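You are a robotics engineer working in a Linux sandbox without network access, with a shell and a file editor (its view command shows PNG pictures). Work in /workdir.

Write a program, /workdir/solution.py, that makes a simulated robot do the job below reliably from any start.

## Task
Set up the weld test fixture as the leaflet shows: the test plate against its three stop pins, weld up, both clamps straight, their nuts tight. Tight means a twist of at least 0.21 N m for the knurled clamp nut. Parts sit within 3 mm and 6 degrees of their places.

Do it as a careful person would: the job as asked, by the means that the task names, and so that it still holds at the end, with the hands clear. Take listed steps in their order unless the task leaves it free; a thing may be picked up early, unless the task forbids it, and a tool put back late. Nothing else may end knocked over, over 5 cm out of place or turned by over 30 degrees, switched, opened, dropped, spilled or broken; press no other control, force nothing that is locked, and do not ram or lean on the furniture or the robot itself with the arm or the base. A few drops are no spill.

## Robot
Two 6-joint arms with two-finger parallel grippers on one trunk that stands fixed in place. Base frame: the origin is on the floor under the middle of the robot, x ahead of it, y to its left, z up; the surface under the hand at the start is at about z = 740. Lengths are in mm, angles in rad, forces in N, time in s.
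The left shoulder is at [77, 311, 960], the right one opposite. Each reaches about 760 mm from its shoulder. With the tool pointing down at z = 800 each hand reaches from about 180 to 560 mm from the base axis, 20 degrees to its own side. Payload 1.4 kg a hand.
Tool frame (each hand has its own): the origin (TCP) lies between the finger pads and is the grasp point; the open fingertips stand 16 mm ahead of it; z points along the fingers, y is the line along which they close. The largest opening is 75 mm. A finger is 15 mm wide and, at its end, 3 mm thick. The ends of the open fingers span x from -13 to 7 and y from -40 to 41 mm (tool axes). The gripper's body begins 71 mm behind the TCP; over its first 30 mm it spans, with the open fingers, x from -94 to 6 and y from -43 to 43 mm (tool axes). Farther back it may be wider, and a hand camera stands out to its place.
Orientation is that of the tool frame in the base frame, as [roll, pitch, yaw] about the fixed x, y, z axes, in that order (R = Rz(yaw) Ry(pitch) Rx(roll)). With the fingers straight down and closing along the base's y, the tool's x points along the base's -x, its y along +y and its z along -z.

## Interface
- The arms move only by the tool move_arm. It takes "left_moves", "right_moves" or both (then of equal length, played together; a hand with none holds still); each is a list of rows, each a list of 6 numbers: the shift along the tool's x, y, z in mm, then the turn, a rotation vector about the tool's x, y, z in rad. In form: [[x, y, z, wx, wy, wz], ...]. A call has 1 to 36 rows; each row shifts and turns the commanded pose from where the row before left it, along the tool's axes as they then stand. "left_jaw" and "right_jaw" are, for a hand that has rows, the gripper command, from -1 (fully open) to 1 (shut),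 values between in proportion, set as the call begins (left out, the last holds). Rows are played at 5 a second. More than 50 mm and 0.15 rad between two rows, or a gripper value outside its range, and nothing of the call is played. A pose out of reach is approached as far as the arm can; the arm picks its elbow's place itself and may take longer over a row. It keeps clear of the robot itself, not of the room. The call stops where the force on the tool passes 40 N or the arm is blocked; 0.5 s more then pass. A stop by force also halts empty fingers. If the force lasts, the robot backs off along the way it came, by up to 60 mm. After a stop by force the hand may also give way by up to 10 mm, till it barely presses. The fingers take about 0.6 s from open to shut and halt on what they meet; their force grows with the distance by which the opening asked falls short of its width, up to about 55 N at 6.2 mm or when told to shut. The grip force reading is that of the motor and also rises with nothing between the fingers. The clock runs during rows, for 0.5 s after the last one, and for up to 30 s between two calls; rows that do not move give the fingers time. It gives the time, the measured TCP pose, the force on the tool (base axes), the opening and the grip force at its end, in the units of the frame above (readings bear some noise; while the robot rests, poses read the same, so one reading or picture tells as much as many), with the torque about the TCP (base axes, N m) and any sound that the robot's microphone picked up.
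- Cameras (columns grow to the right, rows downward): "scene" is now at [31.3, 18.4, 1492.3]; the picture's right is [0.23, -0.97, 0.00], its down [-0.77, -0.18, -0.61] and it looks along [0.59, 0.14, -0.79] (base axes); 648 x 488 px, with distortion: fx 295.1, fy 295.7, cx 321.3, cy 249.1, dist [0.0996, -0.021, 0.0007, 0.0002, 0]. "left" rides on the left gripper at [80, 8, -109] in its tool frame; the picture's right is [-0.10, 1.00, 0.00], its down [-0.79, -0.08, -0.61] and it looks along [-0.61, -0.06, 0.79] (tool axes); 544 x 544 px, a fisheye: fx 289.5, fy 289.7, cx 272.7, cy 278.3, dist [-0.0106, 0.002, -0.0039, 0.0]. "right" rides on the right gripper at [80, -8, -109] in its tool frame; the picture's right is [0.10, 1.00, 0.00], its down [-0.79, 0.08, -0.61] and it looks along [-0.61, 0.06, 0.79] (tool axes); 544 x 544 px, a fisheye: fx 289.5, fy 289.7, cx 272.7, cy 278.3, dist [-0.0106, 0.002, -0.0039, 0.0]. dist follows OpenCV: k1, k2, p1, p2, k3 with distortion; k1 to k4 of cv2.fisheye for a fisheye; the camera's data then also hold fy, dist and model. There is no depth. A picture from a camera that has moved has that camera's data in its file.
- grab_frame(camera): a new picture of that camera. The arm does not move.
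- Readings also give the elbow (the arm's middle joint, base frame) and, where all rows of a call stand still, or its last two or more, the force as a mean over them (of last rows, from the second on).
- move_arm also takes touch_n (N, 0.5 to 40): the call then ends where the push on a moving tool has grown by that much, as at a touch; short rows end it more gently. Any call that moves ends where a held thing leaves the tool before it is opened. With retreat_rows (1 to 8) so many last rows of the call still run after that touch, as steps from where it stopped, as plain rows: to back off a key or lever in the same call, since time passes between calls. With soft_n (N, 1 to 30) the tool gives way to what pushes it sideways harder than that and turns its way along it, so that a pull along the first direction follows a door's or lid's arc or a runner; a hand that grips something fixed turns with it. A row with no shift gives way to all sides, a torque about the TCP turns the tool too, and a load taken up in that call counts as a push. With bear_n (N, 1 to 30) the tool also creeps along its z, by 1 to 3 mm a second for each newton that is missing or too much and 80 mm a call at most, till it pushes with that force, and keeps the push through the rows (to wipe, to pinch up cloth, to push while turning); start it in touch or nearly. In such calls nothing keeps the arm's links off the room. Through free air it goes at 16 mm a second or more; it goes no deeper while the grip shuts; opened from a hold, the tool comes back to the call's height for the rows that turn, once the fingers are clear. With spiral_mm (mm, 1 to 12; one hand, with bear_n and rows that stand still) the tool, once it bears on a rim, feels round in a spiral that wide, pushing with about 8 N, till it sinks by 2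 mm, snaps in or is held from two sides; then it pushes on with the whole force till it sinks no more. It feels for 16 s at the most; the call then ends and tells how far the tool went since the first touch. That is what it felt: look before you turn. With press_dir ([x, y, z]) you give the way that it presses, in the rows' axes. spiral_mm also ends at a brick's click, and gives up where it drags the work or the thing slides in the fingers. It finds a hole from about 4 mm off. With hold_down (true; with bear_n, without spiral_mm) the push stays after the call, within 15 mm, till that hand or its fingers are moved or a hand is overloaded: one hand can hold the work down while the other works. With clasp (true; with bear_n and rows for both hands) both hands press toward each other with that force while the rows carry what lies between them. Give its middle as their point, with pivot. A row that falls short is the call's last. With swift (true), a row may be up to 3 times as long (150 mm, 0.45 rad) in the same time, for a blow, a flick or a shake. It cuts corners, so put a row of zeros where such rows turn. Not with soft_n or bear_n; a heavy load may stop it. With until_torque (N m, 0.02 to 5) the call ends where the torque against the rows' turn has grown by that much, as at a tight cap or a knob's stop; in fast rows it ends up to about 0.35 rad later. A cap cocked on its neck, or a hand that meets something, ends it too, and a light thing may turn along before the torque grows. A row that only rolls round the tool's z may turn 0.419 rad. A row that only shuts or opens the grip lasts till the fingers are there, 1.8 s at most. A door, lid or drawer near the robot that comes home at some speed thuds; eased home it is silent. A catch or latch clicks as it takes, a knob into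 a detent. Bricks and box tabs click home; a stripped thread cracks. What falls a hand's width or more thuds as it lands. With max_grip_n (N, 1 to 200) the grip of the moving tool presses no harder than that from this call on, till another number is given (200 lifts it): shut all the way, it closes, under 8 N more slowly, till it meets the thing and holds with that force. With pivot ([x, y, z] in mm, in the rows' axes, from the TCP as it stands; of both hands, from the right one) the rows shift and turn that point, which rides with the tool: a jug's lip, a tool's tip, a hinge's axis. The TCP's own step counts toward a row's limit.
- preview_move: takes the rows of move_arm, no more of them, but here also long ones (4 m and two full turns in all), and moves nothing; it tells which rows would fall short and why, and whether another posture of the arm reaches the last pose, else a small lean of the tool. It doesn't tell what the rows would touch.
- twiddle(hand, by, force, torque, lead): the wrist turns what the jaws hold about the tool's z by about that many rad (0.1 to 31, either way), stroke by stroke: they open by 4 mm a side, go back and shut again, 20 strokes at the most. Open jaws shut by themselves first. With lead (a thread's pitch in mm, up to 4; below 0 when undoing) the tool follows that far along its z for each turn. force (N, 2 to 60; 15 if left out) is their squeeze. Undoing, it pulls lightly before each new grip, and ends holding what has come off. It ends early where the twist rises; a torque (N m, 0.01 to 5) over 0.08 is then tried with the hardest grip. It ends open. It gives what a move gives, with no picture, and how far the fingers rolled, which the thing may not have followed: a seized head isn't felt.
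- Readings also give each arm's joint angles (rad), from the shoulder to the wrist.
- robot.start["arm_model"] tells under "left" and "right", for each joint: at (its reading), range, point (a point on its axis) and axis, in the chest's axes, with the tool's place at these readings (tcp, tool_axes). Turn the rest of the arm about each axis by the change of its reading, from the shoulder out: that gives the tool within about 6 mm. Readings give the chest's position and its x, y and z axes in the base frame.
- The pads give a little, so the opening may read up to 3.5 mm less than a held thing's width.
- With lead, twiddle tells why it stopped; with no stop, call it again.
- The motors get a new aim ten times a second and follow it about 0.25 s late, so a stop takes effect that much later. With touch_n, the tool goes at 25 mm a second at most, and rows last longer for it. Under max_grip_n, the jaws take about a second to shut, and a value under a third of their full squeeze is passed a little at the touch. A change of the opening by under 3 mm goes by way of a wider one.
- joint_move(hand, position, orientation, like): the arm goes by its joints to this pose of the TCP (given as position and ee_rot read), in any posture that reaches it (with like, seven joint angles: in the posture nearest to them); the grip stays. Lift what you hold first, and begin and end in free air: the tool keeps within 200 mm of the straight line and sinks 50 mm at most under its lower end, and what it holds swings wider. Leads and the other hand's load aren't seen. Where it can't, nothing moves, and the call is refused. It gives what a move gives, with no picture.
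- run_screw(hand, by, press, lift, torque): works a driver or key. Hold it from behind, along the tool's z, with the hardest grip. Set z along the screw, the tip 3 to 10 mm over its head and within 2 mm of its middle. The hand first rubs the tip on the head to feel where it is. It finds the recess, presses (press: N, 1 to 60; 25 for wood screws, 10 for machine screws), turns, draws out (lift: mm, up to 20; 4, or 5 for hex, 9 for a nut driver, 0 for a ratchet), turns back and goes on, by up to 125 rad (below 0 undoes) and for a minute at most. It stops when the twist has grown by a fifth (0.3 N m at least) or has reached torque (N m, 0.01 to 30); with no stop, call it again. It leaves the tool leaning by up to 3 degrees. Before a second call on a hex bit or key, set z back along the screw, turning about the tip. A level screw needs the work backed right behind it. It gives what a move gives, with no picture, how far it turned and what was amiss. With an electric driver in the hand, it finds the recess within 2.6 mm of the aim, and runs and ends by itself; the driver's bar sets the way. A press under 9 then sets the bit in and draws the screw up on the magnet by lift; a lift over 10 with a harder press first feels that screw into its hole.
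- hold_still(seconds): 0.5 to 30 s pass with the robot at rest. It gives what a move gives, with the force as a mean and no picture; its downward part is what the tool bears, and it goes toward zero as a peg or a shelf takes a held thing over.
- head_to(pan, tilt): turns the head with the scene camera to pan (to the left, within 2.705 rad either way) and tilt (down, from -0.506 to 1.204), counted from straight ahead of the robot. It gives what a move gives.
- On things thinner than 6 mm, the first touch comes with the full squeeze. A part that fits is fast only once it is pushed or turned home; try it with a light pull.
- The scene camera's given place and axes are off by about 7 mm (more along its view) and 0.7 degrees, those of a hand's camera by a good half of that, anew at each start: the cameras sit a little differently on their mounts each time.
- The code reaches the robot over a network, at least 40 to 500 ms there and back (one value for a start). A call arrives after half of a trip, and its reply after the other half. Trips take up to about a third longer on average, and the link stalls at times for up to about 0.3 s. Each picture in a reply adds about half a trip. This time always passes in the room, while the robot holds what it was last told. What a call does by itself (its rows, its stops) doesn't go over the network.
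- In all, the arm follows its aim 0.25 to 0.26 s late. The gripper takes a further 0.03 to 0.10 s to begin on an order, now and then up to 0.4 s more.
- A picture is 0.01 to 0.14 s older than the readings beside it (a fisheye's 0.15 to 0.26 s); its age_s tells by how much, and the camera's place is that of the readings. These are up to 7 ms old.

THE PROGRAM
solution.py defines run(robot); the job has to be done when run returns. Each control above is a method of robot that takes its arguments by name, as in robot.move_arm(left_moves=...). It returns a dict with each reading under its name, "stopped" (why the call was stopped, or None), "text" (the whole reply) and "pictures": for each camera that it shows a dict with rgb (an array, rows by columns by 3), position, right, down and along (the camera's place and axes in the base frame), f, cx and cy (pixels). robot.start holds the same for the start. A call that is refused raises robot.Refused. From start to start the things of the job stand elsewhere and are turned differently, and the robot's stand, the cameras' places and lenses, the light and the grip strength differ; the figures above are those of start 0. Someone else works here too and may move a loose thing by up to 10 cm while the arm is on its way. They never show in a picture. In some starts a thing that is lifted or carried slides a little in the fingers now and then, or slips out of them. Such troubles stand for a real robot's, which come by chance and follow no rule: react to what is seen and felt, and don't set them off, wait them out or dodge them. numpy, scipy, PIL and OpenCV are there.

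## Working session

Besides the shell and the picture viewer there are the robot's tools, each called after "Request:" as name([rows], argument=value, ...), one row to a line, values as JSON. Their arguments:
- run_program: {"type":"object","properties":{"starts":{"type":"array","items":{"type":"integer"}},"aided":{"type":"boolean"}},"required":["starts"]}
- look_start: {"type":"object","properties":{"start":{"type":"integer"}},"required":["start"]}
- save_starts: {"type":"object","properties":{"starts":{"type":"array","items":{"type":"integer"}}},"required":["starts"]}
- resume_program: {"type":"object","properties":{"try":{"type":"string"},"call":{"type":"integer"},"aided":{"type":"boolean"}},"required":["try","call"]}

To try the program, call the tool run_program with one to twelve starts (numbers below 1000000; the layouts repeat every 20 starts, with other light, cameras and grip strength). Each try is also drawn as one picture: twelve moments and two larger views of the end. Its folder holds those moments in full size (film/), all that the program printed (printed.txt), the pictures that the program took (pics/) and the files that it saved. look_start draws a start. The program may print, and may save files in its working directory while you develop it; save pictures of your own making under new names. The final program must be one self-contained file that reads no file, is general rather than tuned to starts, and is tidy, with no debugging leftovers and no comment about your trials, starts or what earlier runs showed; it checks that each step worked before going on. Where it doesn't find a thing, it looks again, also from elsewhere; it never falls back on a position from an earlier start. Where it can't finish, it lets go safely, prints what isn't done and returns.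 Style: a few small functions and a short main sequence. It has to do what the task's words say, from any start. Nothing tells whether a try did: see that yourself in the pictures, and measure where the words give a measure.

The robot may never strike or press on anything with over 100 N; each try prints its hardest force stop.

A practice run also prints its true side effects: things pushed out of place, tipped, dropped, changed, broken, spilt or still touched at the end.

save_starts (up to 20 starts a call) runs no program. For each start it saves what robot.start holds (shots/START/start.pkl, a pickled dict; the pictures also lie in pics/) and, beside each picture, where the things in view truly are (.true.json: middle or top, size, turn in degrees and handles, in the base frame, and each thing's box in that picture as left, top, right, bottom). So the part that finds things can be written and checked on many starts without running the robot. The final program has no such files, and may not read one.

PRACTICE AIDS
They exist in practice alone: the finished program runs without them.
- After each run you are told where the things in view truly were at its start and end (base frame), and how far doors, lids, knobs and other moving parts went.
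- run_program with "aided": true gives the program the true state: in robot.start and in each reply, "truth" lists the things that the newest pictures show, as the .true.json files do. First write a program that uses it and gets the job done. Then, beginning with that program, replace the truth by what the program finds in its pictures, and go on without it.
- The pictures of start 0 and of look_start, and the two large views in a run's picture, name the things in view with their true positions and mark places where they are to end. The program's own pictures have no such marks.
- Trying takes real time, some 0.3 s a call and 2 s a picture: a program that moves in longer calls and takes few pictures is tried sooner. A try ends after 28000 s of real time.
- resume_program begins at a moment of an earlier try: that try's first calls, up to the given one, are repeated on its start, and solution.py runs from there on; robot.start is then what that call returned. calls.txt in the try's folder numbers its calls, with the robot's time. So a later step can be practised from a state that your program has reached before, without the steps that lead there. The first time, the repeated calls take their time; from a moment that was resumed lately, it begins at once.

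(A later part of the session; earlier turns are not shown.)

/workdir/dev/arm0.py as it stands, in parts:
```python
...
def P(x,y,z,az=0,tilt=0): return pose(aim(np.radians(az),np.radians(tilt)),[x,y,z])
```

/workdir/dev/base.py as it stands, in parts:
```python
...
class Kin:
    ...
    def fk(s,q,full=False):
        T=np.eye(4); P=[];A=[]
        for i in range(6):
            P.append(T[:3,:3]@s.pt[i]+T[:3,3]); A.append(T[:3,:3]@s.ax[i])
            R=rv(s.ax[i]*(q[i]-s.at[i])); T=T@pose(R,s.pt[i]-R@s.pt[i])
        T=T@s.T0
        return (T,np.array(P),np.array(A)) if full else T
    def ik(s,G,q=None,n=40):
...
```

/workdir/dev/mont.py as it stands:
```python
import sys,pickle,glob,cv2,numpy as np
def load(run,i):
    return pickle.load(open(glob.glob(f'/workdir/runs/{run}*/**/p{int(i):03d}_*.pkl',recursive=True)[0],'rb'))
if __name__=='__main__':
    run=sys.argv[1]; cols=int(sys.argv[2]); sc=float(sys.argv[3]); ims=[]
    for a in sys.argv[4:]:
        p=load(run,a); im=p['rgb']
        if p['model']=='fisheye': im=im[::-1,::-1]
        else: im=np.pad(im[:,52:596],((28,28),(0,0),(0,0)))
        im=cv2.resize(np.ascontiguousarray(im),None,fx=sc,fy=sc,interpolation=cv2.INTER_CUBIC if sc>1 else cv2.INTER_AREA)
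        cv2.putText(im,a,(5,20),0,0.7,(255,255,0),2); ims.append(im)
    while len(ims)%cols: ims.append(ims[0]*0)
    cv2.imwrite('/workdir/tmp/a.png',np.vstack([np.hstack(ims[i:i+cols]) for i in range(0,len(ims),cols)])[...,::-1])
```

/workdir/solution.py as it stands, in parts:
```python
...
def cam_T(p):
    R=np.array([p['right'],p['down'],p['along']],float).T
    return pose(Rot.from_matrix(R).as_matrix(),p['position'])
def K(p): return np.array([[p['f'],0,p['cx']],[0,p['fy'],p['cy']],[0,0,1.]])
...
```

View /workdir/tmp/a.png

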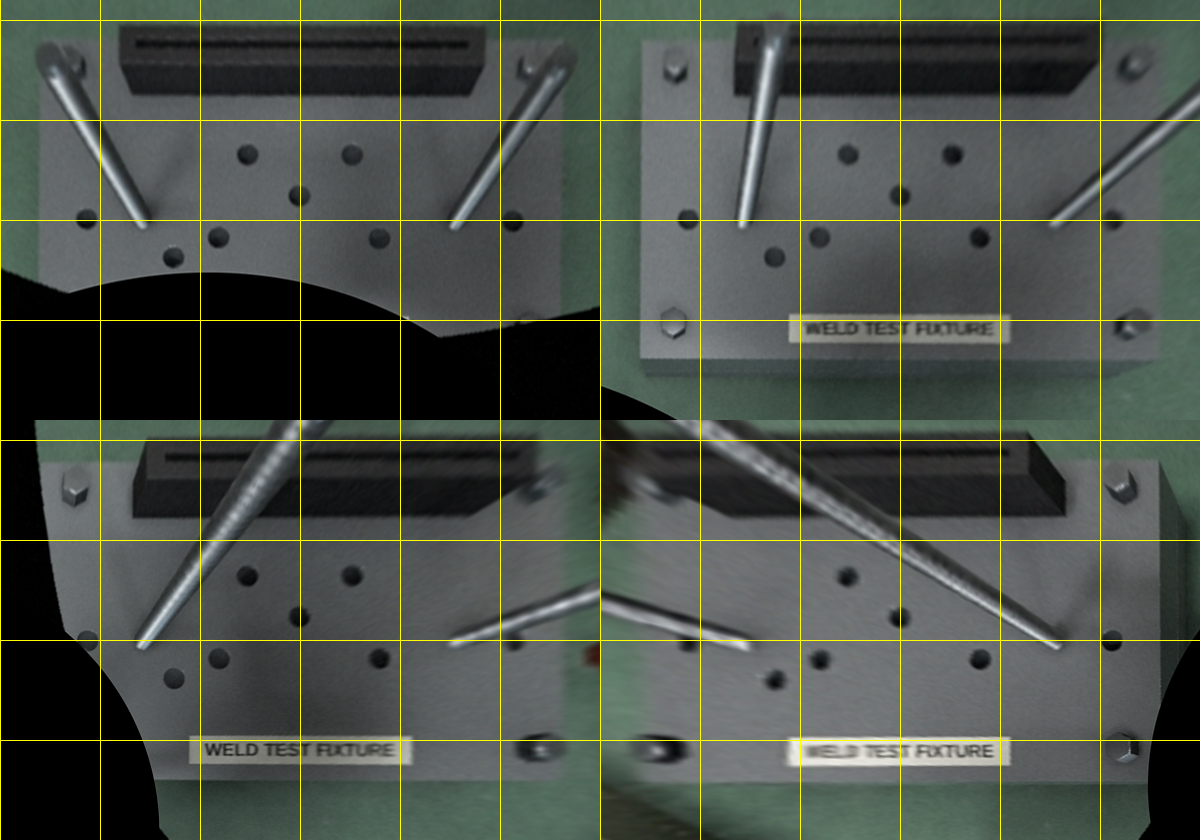

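```bash
cd /workdir; mkdir -p src
cat > src/a_geometry.py <<'EOF'
"""Sets up the weld test fixture in the leaflet's order, guided by the hand cameras."""
import itertools

import cv2
import numpy as np
from scipy.ndimage import gaussian_filter1d, maximum_filter1d
from scipy.spatial.transform import Rotation

DEG = np.pi / 180
UP = np.array([0., 0., 1.])


class Trouble(Exception):
    """A step did not work."""


# ---------------------------------------------------------------- rigid poses

def pose(R=np.eye(3), p=(0, 0, 0)):
    T = np.eye(4)
    T[:3, :3], T[:3, 3] = R, p
    return T


def inv(T):
    return pose(T[:3, :3].T, -T[:3, :3].T @ T[:3, 3])


def apply(T, points):
    return np.asarray(points, float) @ T[:3, :3].T + T[:3, 3]


def rot(vector):
    return cv2.Rodrigues(np.asarray(vector, float))[0]


def rotvec(R):
    return Rotation.from_matrix(R).as_rotvec()


def norm(v):
    return np.linalg.norm(v, axis=-1)


def unit(v):
    return v / (norm(v)[..., None] + 1e-12)


def wrap(angle, period=2 * np.pi):
    return (angle + period / 2) % period - period / 2


def flat(x=0., y=0., z=0., yaw=0.):
    return pose(rot(UP * yaw), (x, y, z))


def yaw_of(T):
    return np.arctan2(T[1, 0], T[0, 0])


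def shifted(T, shift):
    return pose(T[:3, :3], T[:3, 3] + shift)


def turned(T, turn, about):
    R = rot(turn)
    return pose(R, about - R @ about) @ T


def nudged(T, twist):
    """T shifted and turned along its own axes."""
    return T @ pose(rot(twist[3:]), twist[:3])


def twist_between(A, B):
    D = inv(A) @ B
    return np.r_[D[:3, 3], rotvec(D[:3, :3])]


def aimed(point, heading, tilt):
    """Tool pose with level jaws whose fingers lean from straight down toward the heading."""
    return pose(rot(UP * heading) @ rot([0, -tilt, 0]) @ np.diag([-1., 1, -1]), point)


EOF
cat > src/b_models.py <<'EOF'
# ---------------------------------------------------------------- shapes of things

COLOURS = dict(bench=(68, 98, 78), base=(98, 98, 103), hole=(42, 42, 45), label=(175, 172, 160),
               black=(33, 32, 34), slot=(14, 14, 15), steel=(125, 128, 133), wood=(175, 168, 148),
               bore=(85, 80, 68), brass=(140, 100, 28), blue=(25, 65, 120), rust=(85, 56, 43),
               red=(130, 35, 28), redbore=(60, 15, 12), yellow=(140, 110, 18), hand=(25, 27, 28))
PAINT = {name: i for i, name in enumerate(COLOURS)}
PALETTE = np.array(list(COLOURS.values()), float)


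def circle(radius, x=0., y=0., sides=20):
    angles = np.arange(sides) * 2 * np.pi / sides
    return np.c_[np.cos(angles), np.sin(angles)] * radius / np.sqrt(np.cos(np.pi / sides)) + (x, y)


def rectangle(x0, x1, y0, y1):
    return np.array([(x0, y0), (x1, y0), (x1, y1), (x0, y1)], float)


def at_height(outline, z):
    return np.c_[outline, np.full(len(outline), float(z))]


def along_edges(starts, ends, spacing):
    """Points spread along line segments, with their directions and segment numbers."""
    counts = np.maximum(np.round(norm(ends - starts) / spacing), 1).astype(int)
    which = np.repeat(np.arange(len(starts)), counts)
    share = np.concatenate([(np.arange(n) + .5) / n for n in counts])[:, None]
    return starts[which] + share * (ends - starts)[which], unit(ends - starts)[which], which


class Solid:
    """A convex solid spanned between two rings of corners."""

    def __init__(self, low, high, paint):
        low, high = np.array(low, float), np.array(high, float)
        k, self.paint = len(low), PAINT[paint]
        self.corners = np.r_[low, high]
        self.middle = self.corners.mean(0)
        self.radius = norm(self.corners - self.middle).max()
        low2, high2, side = np.roll(low, -1, 0), np.roll(high, -1, 0), np.arange(k)
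        anchors = np.r_[(low + high + low2 + high2) / 4, low[:1], high[:1]]
        normals = unit(np.r_[np.cross(high2 - low, high - low2),
                             [np.cross(r[1] - r[0], r[2] - r[1]) for r in (low, high)]])
        self.normals = normals * np.sign(np.sum(normals * (anchors - self.middle), 1))[:, None]
        self.offsets = np.sum(self.normals * anchors, 1)
        faces = np.r_[np.c_[side, side * 0 + k], np.c_[side, side * 0 + k + 1], np.c_[side, np.roll(side, 1)]]
        spacing = np.clip(self.radius / 12, 2., 6.)
        self.points, self.directions, edge = along_edges(np.r_[low, high, low], np.r_[low2, high2, high], spacing)
        self.faces, self.sharp = faces[edge], (edge < 2 * k) | (k < 10)

    def edges(self, eye):
        """Points and directions of the outline and of the creases seen from the eye."""
        facing = (self.normals @ eye > self.offsets)[self.faces].sum(1)
        seen = (facing == 1) | ((facing == 2) & self.sharp)
        return self.points[seen], self.directions[seen]

    def hit(self, eye, rays, grow=0.):
        """Distance at which each ray enters the solid."""
        depth, to_middle = np.full(len(rays), np.inf), self.middle - eye
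        near = to_middle @ to_middle - (rays @ to_middle) ** 2 < (self.radius + 2 * grow) ** 2
        slope = rays[near] @ self.normals.T + 1e-12
        reach = (self.offsets + grow - self.normals @ eye) / slope
        enter = np.where(slope < 0, reach, -np.inf).max(1)
        leave = np.where(slope > 0, reach, np.inf).min(1)
        depth[near] = np.where((enter < leave) & (enter > 0), enter, np.inf)
        return depth

    def distance(self, points):
        return (points @ self.normals.T - self.offsets).max(-1)


def prism(outline, z0, z1, paint):
    return Solid(at_height(outline, z0), at_height(outline, z1), paint)


def patch(outline, z, paint):
    """A hole or label, drawn as a film on a level face."""
    film = prism(outline, z - .02, z + .02, paint)
    film.sharp[:] = False
    return film


class Body:
    """A thing made of solids and patches, with its pose T in the base frame."""

    def __init__(self, kind, solids, patches=(), T=None):
        self.kind, self.solids, self.patches, self.T = kind, list(solids), list(patches), T

    def edges(self, eye):
        local = apply(inv(self.T), eye)
        points, directions = zip(*(s.edges(local) for s in self.solids + self.patches))
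        return apply(self.T, np.vstack(points)), np.vstack(directions) @ self.T[:3, :3].T


EOF
cat > src/c_vision.py <<'EOF'
# ---------------------------------------------------------------- fitting shapes to pictures

class View:
    """One picture with its lens and the camera's pose T."""

    def __init__(self, picture):
        self.rgb = picture["rgb"].astype(np.float32)
        self.focal = np.array([picture["f"], picture.get("fy", picture["f"])])
        self.centre = np.array([picture["cx"], picture["cy"]])
        self.fisheye = picture.get("model") == "fisheye"
        dist = list(picture.get("dist", [0] * 5))
        self.bend = (dist if self.fisheye else [dist[0], dist[1], dist[4]])[::-1] + [1]
        axes = np.array([picture["right"], picture["down"], picture["along"]]).T
        self.T = pose(rot(rotvec(axes)), picture["position"])
        self.hands = []

    @property
    def eye(self):
        return self.T[:3, 3]

    def project(self, points):
        local = apply(inv(self.T), points)
        off = norm(local[..., :2]) + 1e-9
        t = np.arctan2(off, local[..., 2])
        t = np.minimum(t, 1.5) if self.fisheye else np.tan(np.minimum(t, 1.1))
        return local[..., :2] * (t * np.polyval(self.bend, t * t) / off)[..., None] * self.focal + self.centre

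    def rays(self, pixels):
        bent = (np.asarray(pixels, float) - self.centre) / self.focal
        t = norm(bent)
        for _ in range(6):
            t = norm(bent) / np.polyval(self.bend, t * t)
        t = (t if self.fisheye else np.arctan(t))[..., None]
        return np.concatenate([unit(bent) * np.sin(t), np.cos(t)], -1) @ self.T[:3, :3].T

    def shows(self, pixels, border=4):
        inside = np.all((pixels > border) & (pixels < np.array(self.rgb.shape[1::-1]) - 1 - border), -1)
        return inside & (norm((pixels - self.centre) / self.focal) < (1.02 if self.fisheye else 9))

    def colours(self, pixels):
        return cv2.remap(self.rgb, pixels.astype(np.float32), None, cv2.INTER_CUBIC, borderMode=cv2.BORDER_REPLICATE)


def cast(eye, rays, bodies):
    """Depth and paint of what each ray meets first."""
    depth, paint = np.full(len(rays), np.inf), np.full(len(rays), PAINT["bench"])
    for body in bodies:
        local_eye, local_rays = apply(inv(body.T), eye), rays @ body.T[:3, :3]
        for solid in body.solids + body.patches:
            reach = solid.hit(local_eye, local_rays, 1.5 if body.kind == "hand" else 0.)
            paint[reach < depth] = solid.paint
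            depth = np.minimum(depth, reach)
    return depth, paint


class Edges:
    """The visible edge points of some bodies, and how edge-like the picture is across each."""
    STEP = .5

    def __init__(self, view, bodies, scene, span):
        points, directions = map(np.vstack, zip(*(b.edges(view.eye) for b in bodies)))
        scene = list(dict.fromkeys([*bodies, *scene, *view.hands]))
        pixels, sight = view.project(points), points - view.eye
        keep = view.shows(pixels) & (cast(view.eye, unit(sight), scene)[0] > norm(sight) - 1.5)
        points, pixels = points[keep], pixels[keep]
        tangents = view.project(points + directions[keep]) - pixels
        normals = unit(tangents)[:, ::-1] * (1, -1)
        before, after = (cast(view.eye, view.rays(pixels + s * normals), scene)[1] for s in (-1.2, 1.2))
        keep = (before != PAINT["hand"]) & (after != PAINT["hand"])
        self.view, self.points, self.pixels, self.normals = view, points[keep], pixels[keep], normals[keep]
        self.before, self.after = before[keep], after[keep]
        self.weights = np.minimum(norm(tangents[keep]) / 1.2, 1) * np.where(self.before == self.after, .3, 1)
        self.offsets = np.arange(-span, span + .1, self.STEP)
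        self.score = self.strength = np.zeros((0, len(self.offsets)))
        if keep.any():
            self.rate()

    def rate(self):
        """Scores each offset by its contrast and by how well the colours on both sides fit."""
        offsets = np.arange(self.offsets[0] - 2, self.offsets[-1] + 2.1, self.STEP)
        line = self.pixels[:, None] + offsets[:, None] * self.normals[:, None]
        sideways = (self.normals[:, ::-1] * (1, -1))[:, None]
        profile = np.mean([self.view.colours(line + s * sideways) for s in (-1.5, -.5, .5, 1.5)], 0).clip(0)
        self.strength = norm(gaussian_filter1d(profile, 1.3, axis=1, order=1))[:, 4:-4] / self.STEP
        logs, palette = np.log(profile + 10), np.log(PALETTE + 10)
        wanted = (palette[self.after] - palette[self.before])[:, None]
        miss = logs[:, 8:] - logs[:, :-8] - wanted
        tint, wanted_tint = (norm(v - v.mean(-1, keepdims=True)) for v in (miss, wanted))
        light = .3 + .3 * np.abs(wanted.mean(-1)) + .4 * wanted_tint
        fit = np.exp(-.5 * (miss.mean(-1) / light) ** 2 - .5 * (tint / (.09 + .4 * wanted_tint)) ** 2)
        contrast = self.strength / (profile[:, 4:-4].mean(-1) + 40)
        peak = self.strength >= maximum_filter1d(self.strength, 5, axis=1)
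        peak[:, [0, -1]] = False
        self.score = peak * fit * contrast ** 2 / (contrast ** 2 + .05 ** 2)

    def slopes(self, T):
        """How far each edge moves across itself for a twist along the axes of T."""
        moved = (apply(nudged(T, twist * 1e-4) @ inv(T), self.points) for twist in np.eye(6))
        return np.stack([np.sum((self.view.project(m) - self.pixels) * self.normals, 1) for m in moved], 1) * 1e4


def search(score, weights, offsets, slopes, centre, spread):
    """Coarse search for the twist that lays the most edge points on edges of the picture."""
    random, rows = np.random.default_rng(0), np.arange(len(score))
    best, seeds = centre, centre[None]
    for scale in (1.2, .6, .3, .15, .07):
        blur = max(np.sqrt(np.mean(np.sum((slopes * spread) ** 2, 1))) * scale * .3, .7) / Edges.STEP
        field = np.max([np.roll(score, k, 1) * np.exp(-.5 * (k / blur) ** 2)
                        for k in range(-int(2.5 * blur), int(2.5 * blur) + 1)], 0)
        twists = seeds[random.integers(len(seeds), size=700)] + random.normal(size=(700, 6)) * spread * scale
        twists[0] = best
        columns = np.round((twists @ slopes.T - offsets[0]) / Edges.STEP).astype(int)
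        merit = (field[rows, columns.clip(0, len(offsets) - 1)] * (columns >= 0) * (columns < len(offsets))) @ weights
        seeds = twists[np.argsort(.2 * np.sum(((twists - centre) / spread) ** 2, 1) - merit)[:8]]
        best = seeds[0]
    return best


def settle(score, strength, weights, offsets, slopes, twist, centre, spread):
    """Robust least squares on the nearest edges: the twist, its information and each point's agreement."""
    rows = np.arange(len(score))
    for width in (1.5, 1., .7, .5, .5):
        expected = slopes @ twist
        column = np.argmax(score * np.exp(-.5 * ((offsets - expected[:, None]) / (1.5 * width)) ** 2), 1)
        column = column.clip(1, len(offsets) - 2)
        a, b, c = (strength[rows, column + k] for k in (-1, 0, 1))
        found = offsets[column] + Edges.STEP * np.clip((c - a) / (2 * np.maximum(2 * b - a - c, 1e-6)), -.5, .5)
        trust = weights * score[rows, column] / (1 + ((found - expected) / width) ** 2) ** 2 / .4 ** 2
        information = slopes.T @ (slopes * trust[:, None])
        twist = np.linalg.solve(information + np.diag(spread ** -2.), slopes.T @ (trust * found) + centre / spread ** 2)
    return twist, information, (np.abs(found - slopes @ twist) < 1.) & (score[rows, column] > .2)


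class Fit:
    """Moves the bodies, or with of_camera the one view's camera, until edges and pictures agree."""

    def __init__(self, views, bodies, scene, spread, of_camera=False, frame=None):
        mover = views[0] if of_camera else bodies[0]
        prior = frame = mover.T if frame is None else frame
        link, spread = inv(frame) @ mover.T, np.maximum(spread, 1e-5)
        self.share, self.count, self.information = 0., 0., np.zeros((6, 6))
        reach = np.max(spread[:3]) + np.max(spread[3:]) * (150 if of_camera else 30)
        nearest = max(min(norm(v.eye - frame[:3, 3]) for v in views), 100)
        for first, span in ((True, int(np.clip(800 * reach / nearest, 5, 45))), (False, 4), (False, 3)):
            sets = [Edges(view, bodies, scene, span) for view in views]
            score, strength, weights = (np.concatenate([getattr(e, name) for e in sets])
                                        for name in ("score", "strength", "weights"))
            if len(weights) < 6:
                break
            slopes = np.vstack([e.slopes(frame) for e in sets]) * (-1 if of_camera else 1)
            centre, offsets = twist_between(frame, prior), sets[0].offsets
            twist = search(score, weights, offsets, slopes, centre, spread) if first else np.zeros(6)
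            twist, self.information, agree = settle(score, strength, weights, offsets, slopes, twist, centre, spread)
            frame = nudged(frame, twist)
            mover.T = frame @ link
            self.count, self.share = weights @ agree, weights @ agree / weights.sum()
            self.sets, self.agree = sets, agree
        self.change = twist_between(prior, frame)


EOF
cat > tmp/fx.py <<'EOF'
import sys,pickle,time; sys.path.insert(0,'dev')
from mont import load
for f in ('a_geometry','b_models','c_vision'): exec(open(f'src/{f}.py').read())
np.set_printoptions(suppress=True,precision=2,linewidth=170)
PAR=dict(x0=-70,x1=90,h=20,hr=5.3,heel=106,bx=-9,by=40,mx=12,px=32,py=26,lx=-18.5,ly=62,sy=78,sr=4,sh=65,l0=-62,l1=-48,lw=55,r0=62,r1=78,rw=83,rh=12,s0=68,s1=72,sw=76,lz=0)
def fixture(T,**k):
    p=type('p',(),{**PAR,**k})
    H=[(0,p.heel),(0,-p.heel),(p.bx,p.by),(p.bx,-p.by),(p.mx,0),(p.px,p.py),(p.px,-p.py),(p.lx,p.ly)]
    return Body('fixture',[prism(rectangle(p.x0,p.x1,-130,130),-p.h,0,'base'),prism(rectangle(p.r0,p.r1,-p.rw,p.rw),0,p.rh,'black')]+[prism(circle(p.sr,0,s*p.sy,12),0,p.sh,'steel') for s in (1,-1)],
      [patch(circle(p.hr,*h,12),0,'hole') for h in H]+[patch(rectangle(p.l0,p.l1,-p.lw,p.lw),p.lz,'label'),patch(rectangle(p.s0,p.s1,-p.sw,p.sw),p.rh,'slot')],T)
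def mount(side):
    s=1 if side=='left' else -1
    return pose(rot(rotvec(np.array([[-.0976*s,.9952,0],[-.787,-.0772*s,-.612],[-.609,-.0597*s,.791]]).T)),(80,8*s,-109))
def hand(T,w):
    S=[Solid(at_height(rectangle(-3,8,*sorted((s*w/2,s*(w/2+3)))),17),at_height(rectangle(-90,8,*sorted((s*w/2,s*(w/2+32)))),-58),'hand') for s in (1,-1)]
    return Body('hand',S+[prism(rectangle(-94,8,-65,65),-200,-56,'hand')],T=T)
def draw(view,fit,sc=1.):
    im=cv2.resize(view.rgb.astype(np.uint8),None,fx=sc,fy=sc,interpolation=cv2.INTER_CUBIC); k=0
    for e in fit.sets:
        for p in e.pixels:
            if e.view is view: cv2.circle(im,tuple(np.round(((p+.5)*sc-.5)*16).astype(int)),14,(0,255,0) if fit.agree[k] else (255,0,0),-1,cv2.LINE_AA,4)
            k+=1
    return im[::-1,::-1] if view.fisheye else im
if __name__=='__main__':
  out={};ims=[]
  for st,c in ((0,(611,43)),(2,(560,-10)),(9,(620,-10)),(13,(602,52))):
    run=f'004_start{st}'; F=fixture(flat(*c,760)); v=View(load(run,0))
    f=Fit([v],[F],[],np.array([10,10,0,0,0,.02])); print(st,F.T[:3,3],f.share,f.count)
    for side,ids in (('left',range(1,27)),('right',range(32,58))):
        sh=[]
        for i in ids:
            v=View(load(run,i)); T0=v.T.copy(); M=mount(side)
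            for sp in (1,.3):
                v.hands=[hand(v.T@inv(M),75)]; t=time.time()
                f=Fit([v],[F],[],np.array([6,6,6,.04,.04,.04])*sp,True,v.T@inv(M))
            sh.append(f.share); out[st,i]=(side,T0,v.T.copy(),F.T.copy(),f.share,f.information)
            if i in (3,40) and st!=13: ims.append(draw(v,f))
        print(side,np.array(sh),time.time()-t)
  pickle.dump(out,open('tmp/poses.pkl','wb'))
  cv2.imwrite('tmp/a.png',np.vstack([np.hstack(ims[0::2]),np.hstack(ims[1::2])])[...,::-1])
EOF
python3 tmp/fx.py
```

```text
0 [612.84  43.67 760.  ] 0.8785725031286211 110.67986676727412
left [0.54 0.61 0.6  0.59 0.59 0.72 0.59 0.57 0.73 0.65 0.73 0.68 0.67 0.69 0.78 0.72 0.65 0.68 0.57 0.74 0.67 0.63 0.7  0.61 0.64 0.71] 0.04939389228820801
right [0.72 0.65 0.71 0.61 0.77 0.63 0.61 0.59 0.7  0.74 0.63 0.69 0.69 0.72 0.67 0.68 0.65 0.68 0.66 0.65 0.64 0.63 0.69 0.67 0.7  0.71] 0.05155801773071289
2 [558.77  -7.25 760.  ] 0.8151864417316039 118.25195831024548
left [0.4  0.37 0.71 0.69 0.68 0.68 0.55 0.69 0.68 0.57 0.8  0.65 0.53 0.7  0.77 0.79 0.58 0.7  0.61 0.79 0.64 0.63 0.74 0.61 0.66 0.72] 0.04892873764038086
right [0.58 0.59 0.65 0.54 0.69 0.37 0.6  0.53 0.62 0.56 0.56 0.52 0.55 0.6  0.58 0.55 0.52 0.58 0.53 0.62 0.59 0.58 0.61 0.4  0.57 0.58] 0.05299973487854004
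9 [625.4   -4.36 760.  ] 0.807390976158021 100.09008572077117
left [0.62 0.6  0.73 0.69 0.66 0.68 0.64 0.65 0.7  0.72 0.76 0.72 0.76 0.74 0.69 0.8  0.69 0.64 0.71 0.74 0.72 0.7  0.7  0.6  0.66 0.67] 0.04691648483276367
right [0.74 0.61 0.66 0.55 0.68 0.59 0.6  0.55 0.68 0.56 0.64 0.64 0.62 0.62 0.69 0.68 0.59 0.63 0.6  0.61 0.63 0.65 0.66 0.68 0.64 0.69] 0.04852414131164551
13 [599.93  53.42 760.  ] 0.719838282228478 83.48831668437165
left [0.4  0.58 0.62 0.51 0.62 0.4  0.44 0.4  0.4  0.48 0.56 0.42 0.47 0.46 0.69 0.71 0.34 0.6  0.69 0.77 0.56 0.43 0.64 0.5  0.42 0.59] 0.04729866981506348
right [0.44 0.57 0.38 0.49 0.73 0.34 0.53 0.24 0.4  0.45 0.34 0.35 0.31 0.52 0.48 0.49 0.47 0.61 0.34 0.43 0.58 0.54 0.61 0.39 0.4  0.57] 0.04702281951904297
```

View /workdir/tmp/a.png

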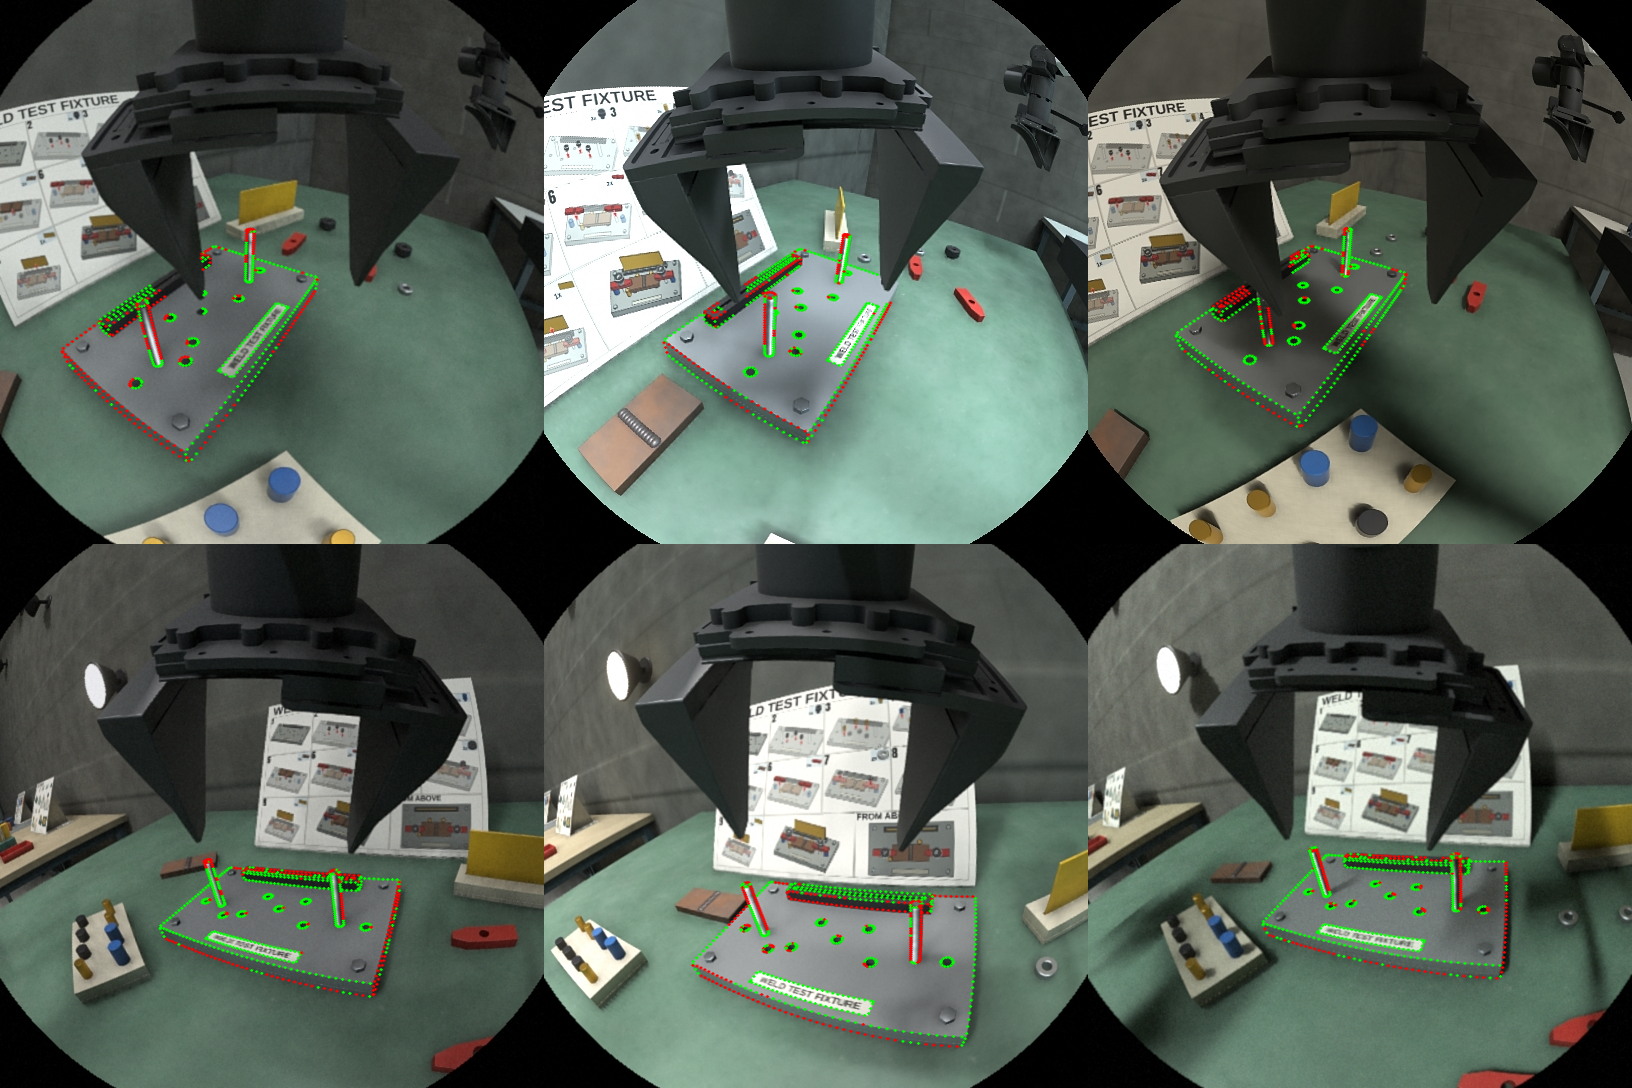

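```bash
cd /workdir; rm -f tmp/a.png; cat > tmp/refine.py <<'EOF'
from fx import *
from scipy.spatial import cKDTree
def found_of(e,width=1.):
    rows=np.arange(len(e.score)); col=np.argmax(e.score*np.exp(-.5*(e.offsets/(1.5*width))**2),1).clip(1,len(e.offsets)-2)
    a,b,c=(e.strength[rows,col+k] for k in (-1,0,1))
    f=e.offsets[col]+.5*np.clip((c-a)/(2*np.maximum(2*b-a-c,1e-6)),-.5,.5)
    return f,e.weights*e.score[rows,col]/(1+(f/width)**2)**2/.16
def refine(make,PAR,items,widths=(2.5,2,1.5,1,.7,.7),spread=np.array([6,6,6,.04,.04,.04]),scene=lambda it:[]):
    names=list(PAR)
    for width in widths:
        H=np.eye(len(names))*1.; g=np.zeros(len(names)); keep=[]; R=[];W=[]
        B=make(np.eye(4),**PAR); Bs=[make(np.eye(4),**{**PAR,n:PAR[n]+1e-4}) for n in names]
        for it in items:
            v,T=it[:2]
            B.T=T; e=Edges(v,[B],scene(it),6)
            if len(e.points)<10: continue
            f,w=found_of(e,width); J=[]
            for b in Bs:
                b.T=T; P=b.edges(v.eye)[0]; d,k=cKDTree(P).query(e.points)
                J.append(np.sum((v.project(P[k])-e.pixels)*e.normals,1)*1e4*(d<1e-2))
            J=np.array(J).T; A=-e.slopes(v.T); Ai=np.linalg.inv(A.T@(A*w[:,None])+np.diag(spread**-2.)); C=J.T@(A*w[:,None])
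            H+=J.T@(J*w[:,None])-C@Ai@C.T; g+=J.T@(w*f)-C@Ai@A.T@(w*f); keep.append((v,Ai,A.T@(w*f),C)); R.append(f);W.append(w)
        d=np.linalg.solve(H,g)
        for n,x in zip(names,d): PAR[n]+=x
        for v,Ai,b,C in keep: v.T=nudged(v.T,Ai@(b-C.T@d))
        R=np.concatenate(R);W=np.concatenate(W)
    print('rms',np.sqrt(W@R**2/W.sum()),' '.join(f'{n}={PAR[n]:.2f}' for n in names))
if __name__=='__main__':
    out=pickle.load(open('tmp/poses.pkl','rb'))
    for st in (0,2,9,13):
        items=[]
        for (s,i),o in out.items():
            if s==st and o[4]>.45:
                v=View(load(f'004_start{s}',i)); v.T=o[2]; v.hands=[hand(v.T@inv(mount(o[0])),75)]; items.append((v,o[3]))
        refine(fixture,{k:v+.0123 for k,v in PAR.items()},items)
EOF
PYTHONPATH=tmp python3 tmp/refine.py; python3 - <<'EOF'
import sys; sys.path.insert(0,'dev')
from mont import *
ims=[]
for st,i,(x,y) in ((0,3,(120,330)),(2,3,(190,310)),(9,40,(300,320)),(13,40,(230,320))):
    im=load(f'004_start{st}',i)['rgb'][::-1,::-1][y:y+140,x:x+130]
    ims.append(cv2.resize(im,None,fx=3,fy=3,interpolation=cv2.INTER_NEAREST))
cv2.imwrite('tmp/a.png',np.hstack(ims)[...,::-1])
EOF
```

```text
Traceback (most recent call last):
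  File "/workdir/tmp/refine.py", line 1, in <module>
    from fx import *
  File "/workdir/tmp/fx.py", line 2, in <module>
    from mont import load
  File "/workdir/dev/mont.py", line 1, in <module>
    import sys,pickle,glob,cv2,numpy as np
ModuleNotFoundError: No module named 'cv2'
```

View /workdir/tmp/a.png

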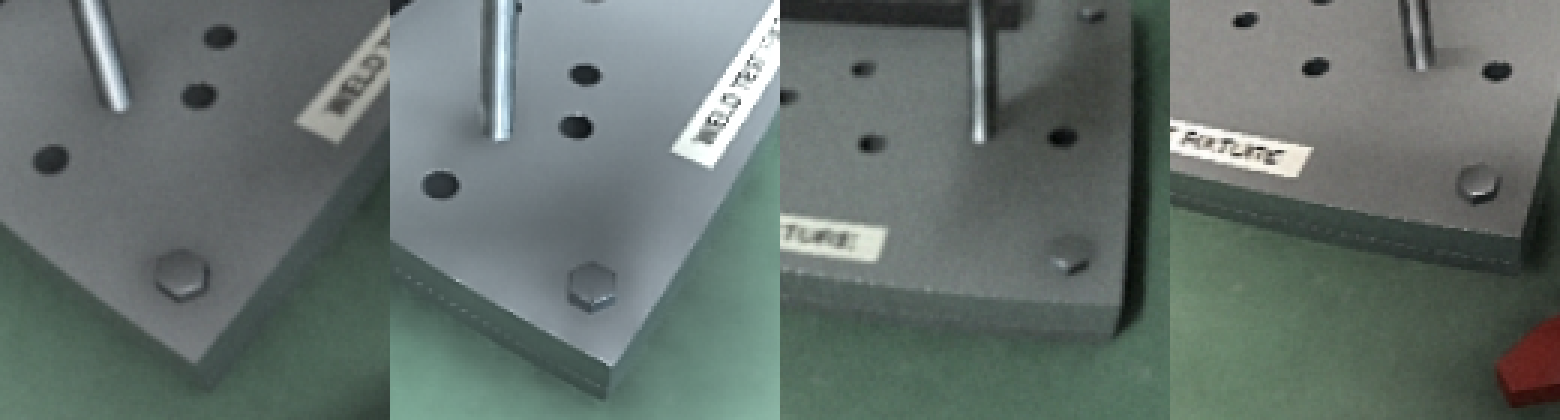

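```bash
cd /workdir; rm -f tmp/a.png; python3 - <<'EOF'
import re
s=open('src/b_models.py').read()
a=s.index('COLOURS'); b=s.index('def circle')
s=s[:a]+'''COLOURS = dict(  # of level and of upright faces
    bench=((68, 98, 78), (68, 98, 78)), base=((98, 98, 103), (52, 66, 59)), hole=((42, 42, 45), (42, 42, 45)),
    label=((175, 172, 160), (175, 172, 160)), black=((40, 39, 42), (26, 27, 27)), slot=((14, 14, 15), (14, 14, 15)),
    steel=((135, 137, 143), (70, 85, 78)), stud=((125, 128, 133), (72, 75, 78)), wood=((175, 168, 148), (100, 105, 88)),
    bore=((85, 80, 68), (85, 80, 68)), brass=((140, 100, 28), (120, 88, 25)), blue=((38, 75, 135), (22, 55, 100)),
    rust=((88, 58, 45), (50, 38, 28)), red=((135, 36, 30), (85, 22, 16)), redbore=((60, 15, 12), (60, 15, 12)),
    yellow=((150, 120, 25), (135, 108, 18)), hand=((25, 27, 28), (25, 27, 28)))
PAINT = {name: 2 * i for i, name in enumerate(COLOURS)}
PALETTE = np.array(list(COLOURS.values()), float).reshape(-1, 3)


'''+s[b:]
s=s.replace('''        """Distance at which each ray enters the solid."""
        depth, to_middle = np.full(len(rays), np.inf), self.middle - eye
''','''        """Distance at which each ray enters the solid, and the paint there."""
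        depth, paint, to_middle = np.full(len(rays), np.inf), np.full(len(rays), self.paint), self.middle - eye
''').replace('''        enter = np.where(slope < 0, reach, -np.inf).max(1)
        leave = np.where(slope > 0, reach, np.inf).min(1)
        depth[near] = np.where((enter < leave) & (enter > 0), enter, np.inf)
        return depth
''','''        entries = np.where(slope < 0, reach, -np.inf)
        enter, leave = entries.max(1), np.where(slope > 0, reach, np.inf).min(1)
        depth[near] = np.where((enter < leave) & (enter > 0), enter, np.inf)
        paint[near] += entries[:, -2:].max(1) < enter
        return depth, paint
''')
open('src/b_models.py','w').write(s)
s=open('src/c_vision.py').read()
s=s.replace('''            reach = solid.hit(''','''            reach, face = solid.hit(''').replace('paint[reach < depth] = solid.paint','paint = np.where(reach < depth, face, paint)')
s=s.replace('(before != PAINT["hand"]) & (after != PAINT["hand"])','np.maximum(before, after) < PAINT["hand"]')
open('src/c_vision.py','w').write(s)
EOF
python3 tmp/fx.py | cut -c1-120; python3 tmp/refine.py
```

```text
0 [612.34  43.28 760.  ] 0.9087064837319443 127.53405902510339
left [0.63 0.71 0.66 0.71 0.69 0.71 0.71 0.69 0.78 0.72 0.75 0.74 0.72 0.72 0.81 0.77 0.71 0.75 0.69 0.75 0.75 0.77 0.73
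right [0.62 0.72 0.72 0.73 0.84 0.68 0.67 0.62 0.71 0.68 0.66 0.73 0.67 0.76 0.74 0.7  0.68 0.75 0.68 0.73 0.7  0.65 0.7
2 [557.58  -7.25 760.  ] 0.9149430741127604 148.22097913036148
left [0.45 0.57 0.76 0.44 0.74 0.67 0.64 0.66 0.81 0.67 0.83 0.69 0.67 0.75 0.86 0.85 0.68 0.77 0.73 0.83 0.71 0.73 0.77
right [0.72 0.66 0.75 0.64 0.78 0.45 0.61 0.52 0.74 0.69 0.58 0.64 0.64 0.74 0.64 0.63 0.54 0.61 0.56 0.72 0.66 0.68 0.7
9 [625.34  -4.68 760.  ] 0.7054284711771476 97.25759416238586
left [0.63 0.65 0.77 0.72 0.8  0.69 0.7  0.68 0.77 0.78 0.76 0.76 0.8  0.76 0.76 0.84 0.73 0.74 0.72 0.7  0.75 0.73 0.72
right [0.77 0.69 0.71 0.6  0.64 0.69 0.66 0.63 0.69 0.64 0.64 0.71 0.67 0.63 0.72 0.67 0.62 0.68 0.61 0.63 0.66 0.71 0.6
13 [599.7   53.46 760.  ] 0.8563039616096482 110.64060574412193
left [0.41 0.54 0.76 0.64 0.78 0.38 0.65 0.56 0.79 0.57 0.81 0.79 0.81 0.78 0.76 0.86 0.72 0.83 0.79 0.91 0.64 0.8  0.78
right [0.48 0.71 0.65 0.34 0.9  0.4  0.7  0.28 0.69 0.61 0.32 0.45 0.58 0.57 0.71 0.71 0.51 0.75 0.41 0.74 0.7  0.52 0.7
rms 0.1789284970811735 x0=-69.87 x1=89.61 h=21.46 hr=4.97 heel=105.97 bx=-8.91 by=40.00 mx=11.98 px=32.25 py=26.00 lx=-18.86 ly=62.36 sy=78.08 sr=4.96 sh=65.53 l0=-61.88 l1=-47.72 lw=55.10 r0=61.46 r1=79.69 rw=83.69 rh=12.91 s0=68.81 s1=72.75 sw=75.60 lz=0.69
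rms 0.1813430774401025 x0=-69.86 x1=89.82 h=21.61 hr=5.15 heel=106.01 bx=-8.95 by=40.00 mx=11.98 px=32.31 py=25.99 lx=-18.91 ly=62.39 sy=78.05 sr=4.92 sh=65.60 l0=-61.95 l1=-47.75 lw=55.15 r0=61.40 r1=79.37 rw=83.75 rh=13.14 s0=68.75 s1=72.43 sw=75.62 lz=0.65
rms 0.2155683178975729 x0=-69.97 x1=89.75 h=20.82 hr=5.04 heel=105.91 bx=-9.00 by=39.98 mx=11.94 px=32.22 py=25.97 lx=-18.97 ly=62.30 sy=78.00 sr=4.89 sh=66.84 l0=-61.90 l1=-47.77 lw=55.00 r0=61.46 r1=79.54 rw=83.66 rh=13.08 s0=68.75 s1=72.81 sw=75.31 lz=0.63
rms 0.1770351986708352 x0=-69.87 x1=89.81 h=21.32 hr=4.85 heel=105.99 bx=-8.91 by=40.00 mx=12.02 px=32.31 py=25.99 lx=-18.87 ly=62.42 sy=78.07 sr=4.83 sh=67.51 l0=-61.94 l1=-47.73 lw=55.16 r0=61.59 r1=79.57 rw=83.72 rh=12.98 s0=68.69 s1=72.75 sw=75.44 lz=0.62
```

```bash
cd /workdir; sed -i 's/^PAR=dict.*/PAR=dict(x0=-70,x1=90,h=21.6,hr=5.05,heel=106,bx=-9,by=40,mx=12,px=32.3,py=26,lx=-19,ly=62.3,sy=78,sr=4.95,sh=66,l0=-62,l1=-47.85,lw=55.1,r0=61.45,r1=79.6,rw=83.7,rh=13,s0=68.7,s1=72.6,sw=75.5,lz=.62)/' tmp/fx.py; sed -i 's/for sp in (1,.3)/for sp in (1,.5,.2)/' tmp/fx.py; python3 tmp/fx.py >/dev/null; cat > tmp/kin.py <<'EOF'
from fx import *
import base
from scipy.optimize import least_squares
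out=pickle.load(open('tmp/poses.pkl','rb'))
for st in (0,2,9,13):
    d=pickle.load(open(f'shots/{st}/start.pkl','rb'))
    for side in ('left','right'):
        k=base.Kin(d['arm_model'][side],np.array(d['chest position']))
        M=inv(pose(Rotation.from_euler('xyz',d[side+'_ee_rot']).as_matrix(),d[side+'_position']))@View(d['pictures'][side]).T
        D=[(o[1]@inv(M),o[2],o[3],o[5]) for (s,i),o in out.items() if s==st and o[0]==side and o[4]>.62]
        Q=[k.ik(t[0],np.array([.4,.7,1.2,.5,1.5,0]))[0] for t in D]; F=D[0][2]
        if st==0: print(np.median([np.sqrt(np.diag(np.linalg.inv(t[3]))) for t in D],0)*[1,1,1,57.3,57.3,57.3])
        def res(x,use):
            x=x*use; W=nudged(F,x[12:18]*[1,1,1,.01,.01,.01])@inv(F)
            r=[twist_between(W@nudged(k.fk(q+x[:6]*.01),x[6:12]*[1,1,1,.01,.01,.01]),t[1]@inv(M))*[1,1,1,200,200,200] for q,t in zip(Q,D)]
            return np.r_[np.ravel(r),x*.02]
        for name,use in (('tool',np.r_[[0]*6,[1]*12]),('all',np.r_[[1]*15,0,0,0])):
            s=least_squares(res,np.zeros(18),args=(use,),loss='soft_l1'); r=s.fun[:-18].reshape(-1,6)*[1,1,1,.286,.286,.286]
            print(st,side,name,len(D),'rms',1.48*np.median(np.abs(r),0),'dq',s.x[:6]*.573,'tool',s.x[6:9],s.x[9:12]*.573,'W',s.x[12:15],s.x[15:]*.573)
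EOF
python3 tmp/kin.py
```

```text
[0.19 0.19 0.22 0.07 0.07 0.04]
0 left tool 26 rms [1.07 1.54 1.21 0.17 0.19 0.32] dq [ 0.    0.5  -6.39 -3.68  8.94 -5.11] tool [0.11 4.   5.19] [-0.49  0.7   0.12] W [-5.63  3.27 -9.78] [1.64 1.8  0.71]
0 left all 26 rms [0.57 0.81 0.36 0.12 0.08 0.16] dq [-0.14  0.37 -0.03  2.14  0.97 -0.45] tool [-0.73  3.64  3.1 ] [-0.5   0.58 -0.47] W [ 5.06 -9.21 -2.84] [0. 0. 0.]
[0.21 0.22 0.26 0.08 0.07 0.05]
0 right tool 26 rms [2.69 1.25 3.87 0.53 0.44 0.41] dq [  0.   -10.62   7.05   3.12  -1.34   0.93] tool [-4.47  1.05 -7.18] [-1.21  0.06 -1.86] W [-0.81  5.13  5.39] [ 2.76 -2.29  0.2 ]
0 right all 26 rms [0.74 0.84 0.66 0.18 0.12 0.1 ] dq [-0.67  0.63 -0.84 -3.06 -2.25 -0.69] tool [-3.93  1.4  -2.84] [-0.71 -0.06 -1.09] W [-20.14  -9.12  -3.34] [0. 0. 0.]
2 left tool 26 rms [1.42 0.93 2.54 0.19 0.32 0.31] dq [ 0.   13.75 12.57 -8.   -8.31  4.68] tool [ 2.39 -2.65 -0.58] [ 0.65  0.19 -1.54] W [-15.61   1.42  -7.55] [ 0.3   2.75 -0.2 ]
2 left all 26 rms [0.24 0.63 0.34 0.1  0.07 0.12] dq [ 0.37  0.42 -0.58  2.81 -1.22  1.29] tool [ 1.51 -2.21 -2.73] [ 0.05  0.18 -0.75] W [ 3.25  3.7  -4.68] [0. 0. 0.]
2 right tool 26 rms [1.27 0.79 1.39 0.3  0.15 0.13] dq [  0.    12.91 -28.71  -7.01   9.75  15.11] tool [-6.62  4.    0.9 ] [-0.11  0.15  0.88] W [-7.6  -1.19 -2.61] [ 1.14 -1.27 -0.66]
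2 right all 26 rms [0.5  0.62 0.3  0.15 0.09 0.09] dq [-0.89  0.48 -0.31 -1.79 -0.68  0.89] tool [-6.06  3.34  3.74] [0.07 0.06 0.03] W [-21.63  -1.97  -2.02] [0. 0. 0.]
9 left tool 26 rms [1.46 1.37 1.91 0.28 0.36 0.3 ] dq [ 0.   34.23  1.22 30.61 73.   -8.5 ] tool [-6.34 -0.91 -2.76] [ 0.64 -0.01  1.1 ] W [  4.9    3.89 -11.67] [0.54 2.42 0.51]
9 left all 26 rms [0.43 0.59 0.4  0.14 0.15 0.15] dq [-0.32  0.5   0.01  1.95 -0.86 -0.22] tool [-6.93 -1.24 -4.13] [ 0.1  -0.03  0.52] W [17.97 -1.77 -1.86] [0. 0. 0.]
9 right tool 26 rms [0.59 0.84 0.49 0.09 0.09 0.13] dq [ 0.    1.87 -4.53  1.02 -1.85 -2.61] tool [  2.74   0.5  -10.23] [-0.5  -0.29  1.9 ] W [ 7.83 -7.88 -6.51] [-0.64  0.34 -0.25]
9 right all 26 rms [0.56 0.97 0.47 0.08 0.09 0.09] dq [-0.17  0.38 -0.1   0.29  0.43  0.86] tool [  2.54  -0.11 -10.87] [-0.56 -0.23  0.88] W [ 8.26 -2.99 -2.85] [0. 0. 0.]
13 left tool 24 rms [1.17 1.09 1.95 0.2  0.37 0.3 ] dq [ 0.    0.16  8.49 18.34  7.74  6.65] tool [ 5.39 -0.31 -3.97] [ 0.83 -0.35  1.79] W [-19.98   9.3   -7.98] [0.5  2.38 0.75]
13 left all 24 rms [0.35 0.58 0.42 0.11 0.11 0.11] dq [-0.51  0.4  -0.7   2.7  -0.91 -0.5 ] tool [ 3.7  -1.52 -6.74] [ 0.26 -0.38  0.88] W [-7.68  2.53 -5.27] [0. 0. 0.]
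13 right tool 22 rms [1.62 1.75 1.87 0.34 0.3  0.27] dq [  0.    12.7  -35.33 -15.6   26.35  18.03] tool [ 8.39  3.3  -3.57] [-0.27 -0.57  0.56] W [-25.   -13.9  -16.62] [-2.36  4.38 -0.37]
13 right all 22 rms [0.72 0.5  0.55 0.13 0.1  0.11] dq [-0.13  0.93 -1.03  4.74 -0.18  0.68] tool [  6.29   2.29 -10.99] [ 0.06 -0.06  0.08] W [-1.35  0.86 -5.66] [0. 0. 0.]
```

```bash
cd /workdir; python3 - <<'EOF'
import sys; sys.path.insert(0,'dev')
from mont import *
ims=[]
for st,i in ((2,31),(2,29),(2,62),(2,61)):
    im=load(f'004_start{st}',i)['rgb'][::-1,::-1][100:330,70:480]
    im=(255*(im/255.)**0.5).astype(np.uint8)
    ims.append(cv2.resize(im,None,fx=2,fy=2,interpolation=cv2.INTER_CUBIC))
cv2.imwrite('tmp/a.png',np.vstack([np.hstack(ims[:2]),np.hstack(ims[2:])])[...,::-1])
EOF
```

```text
(no output)
```

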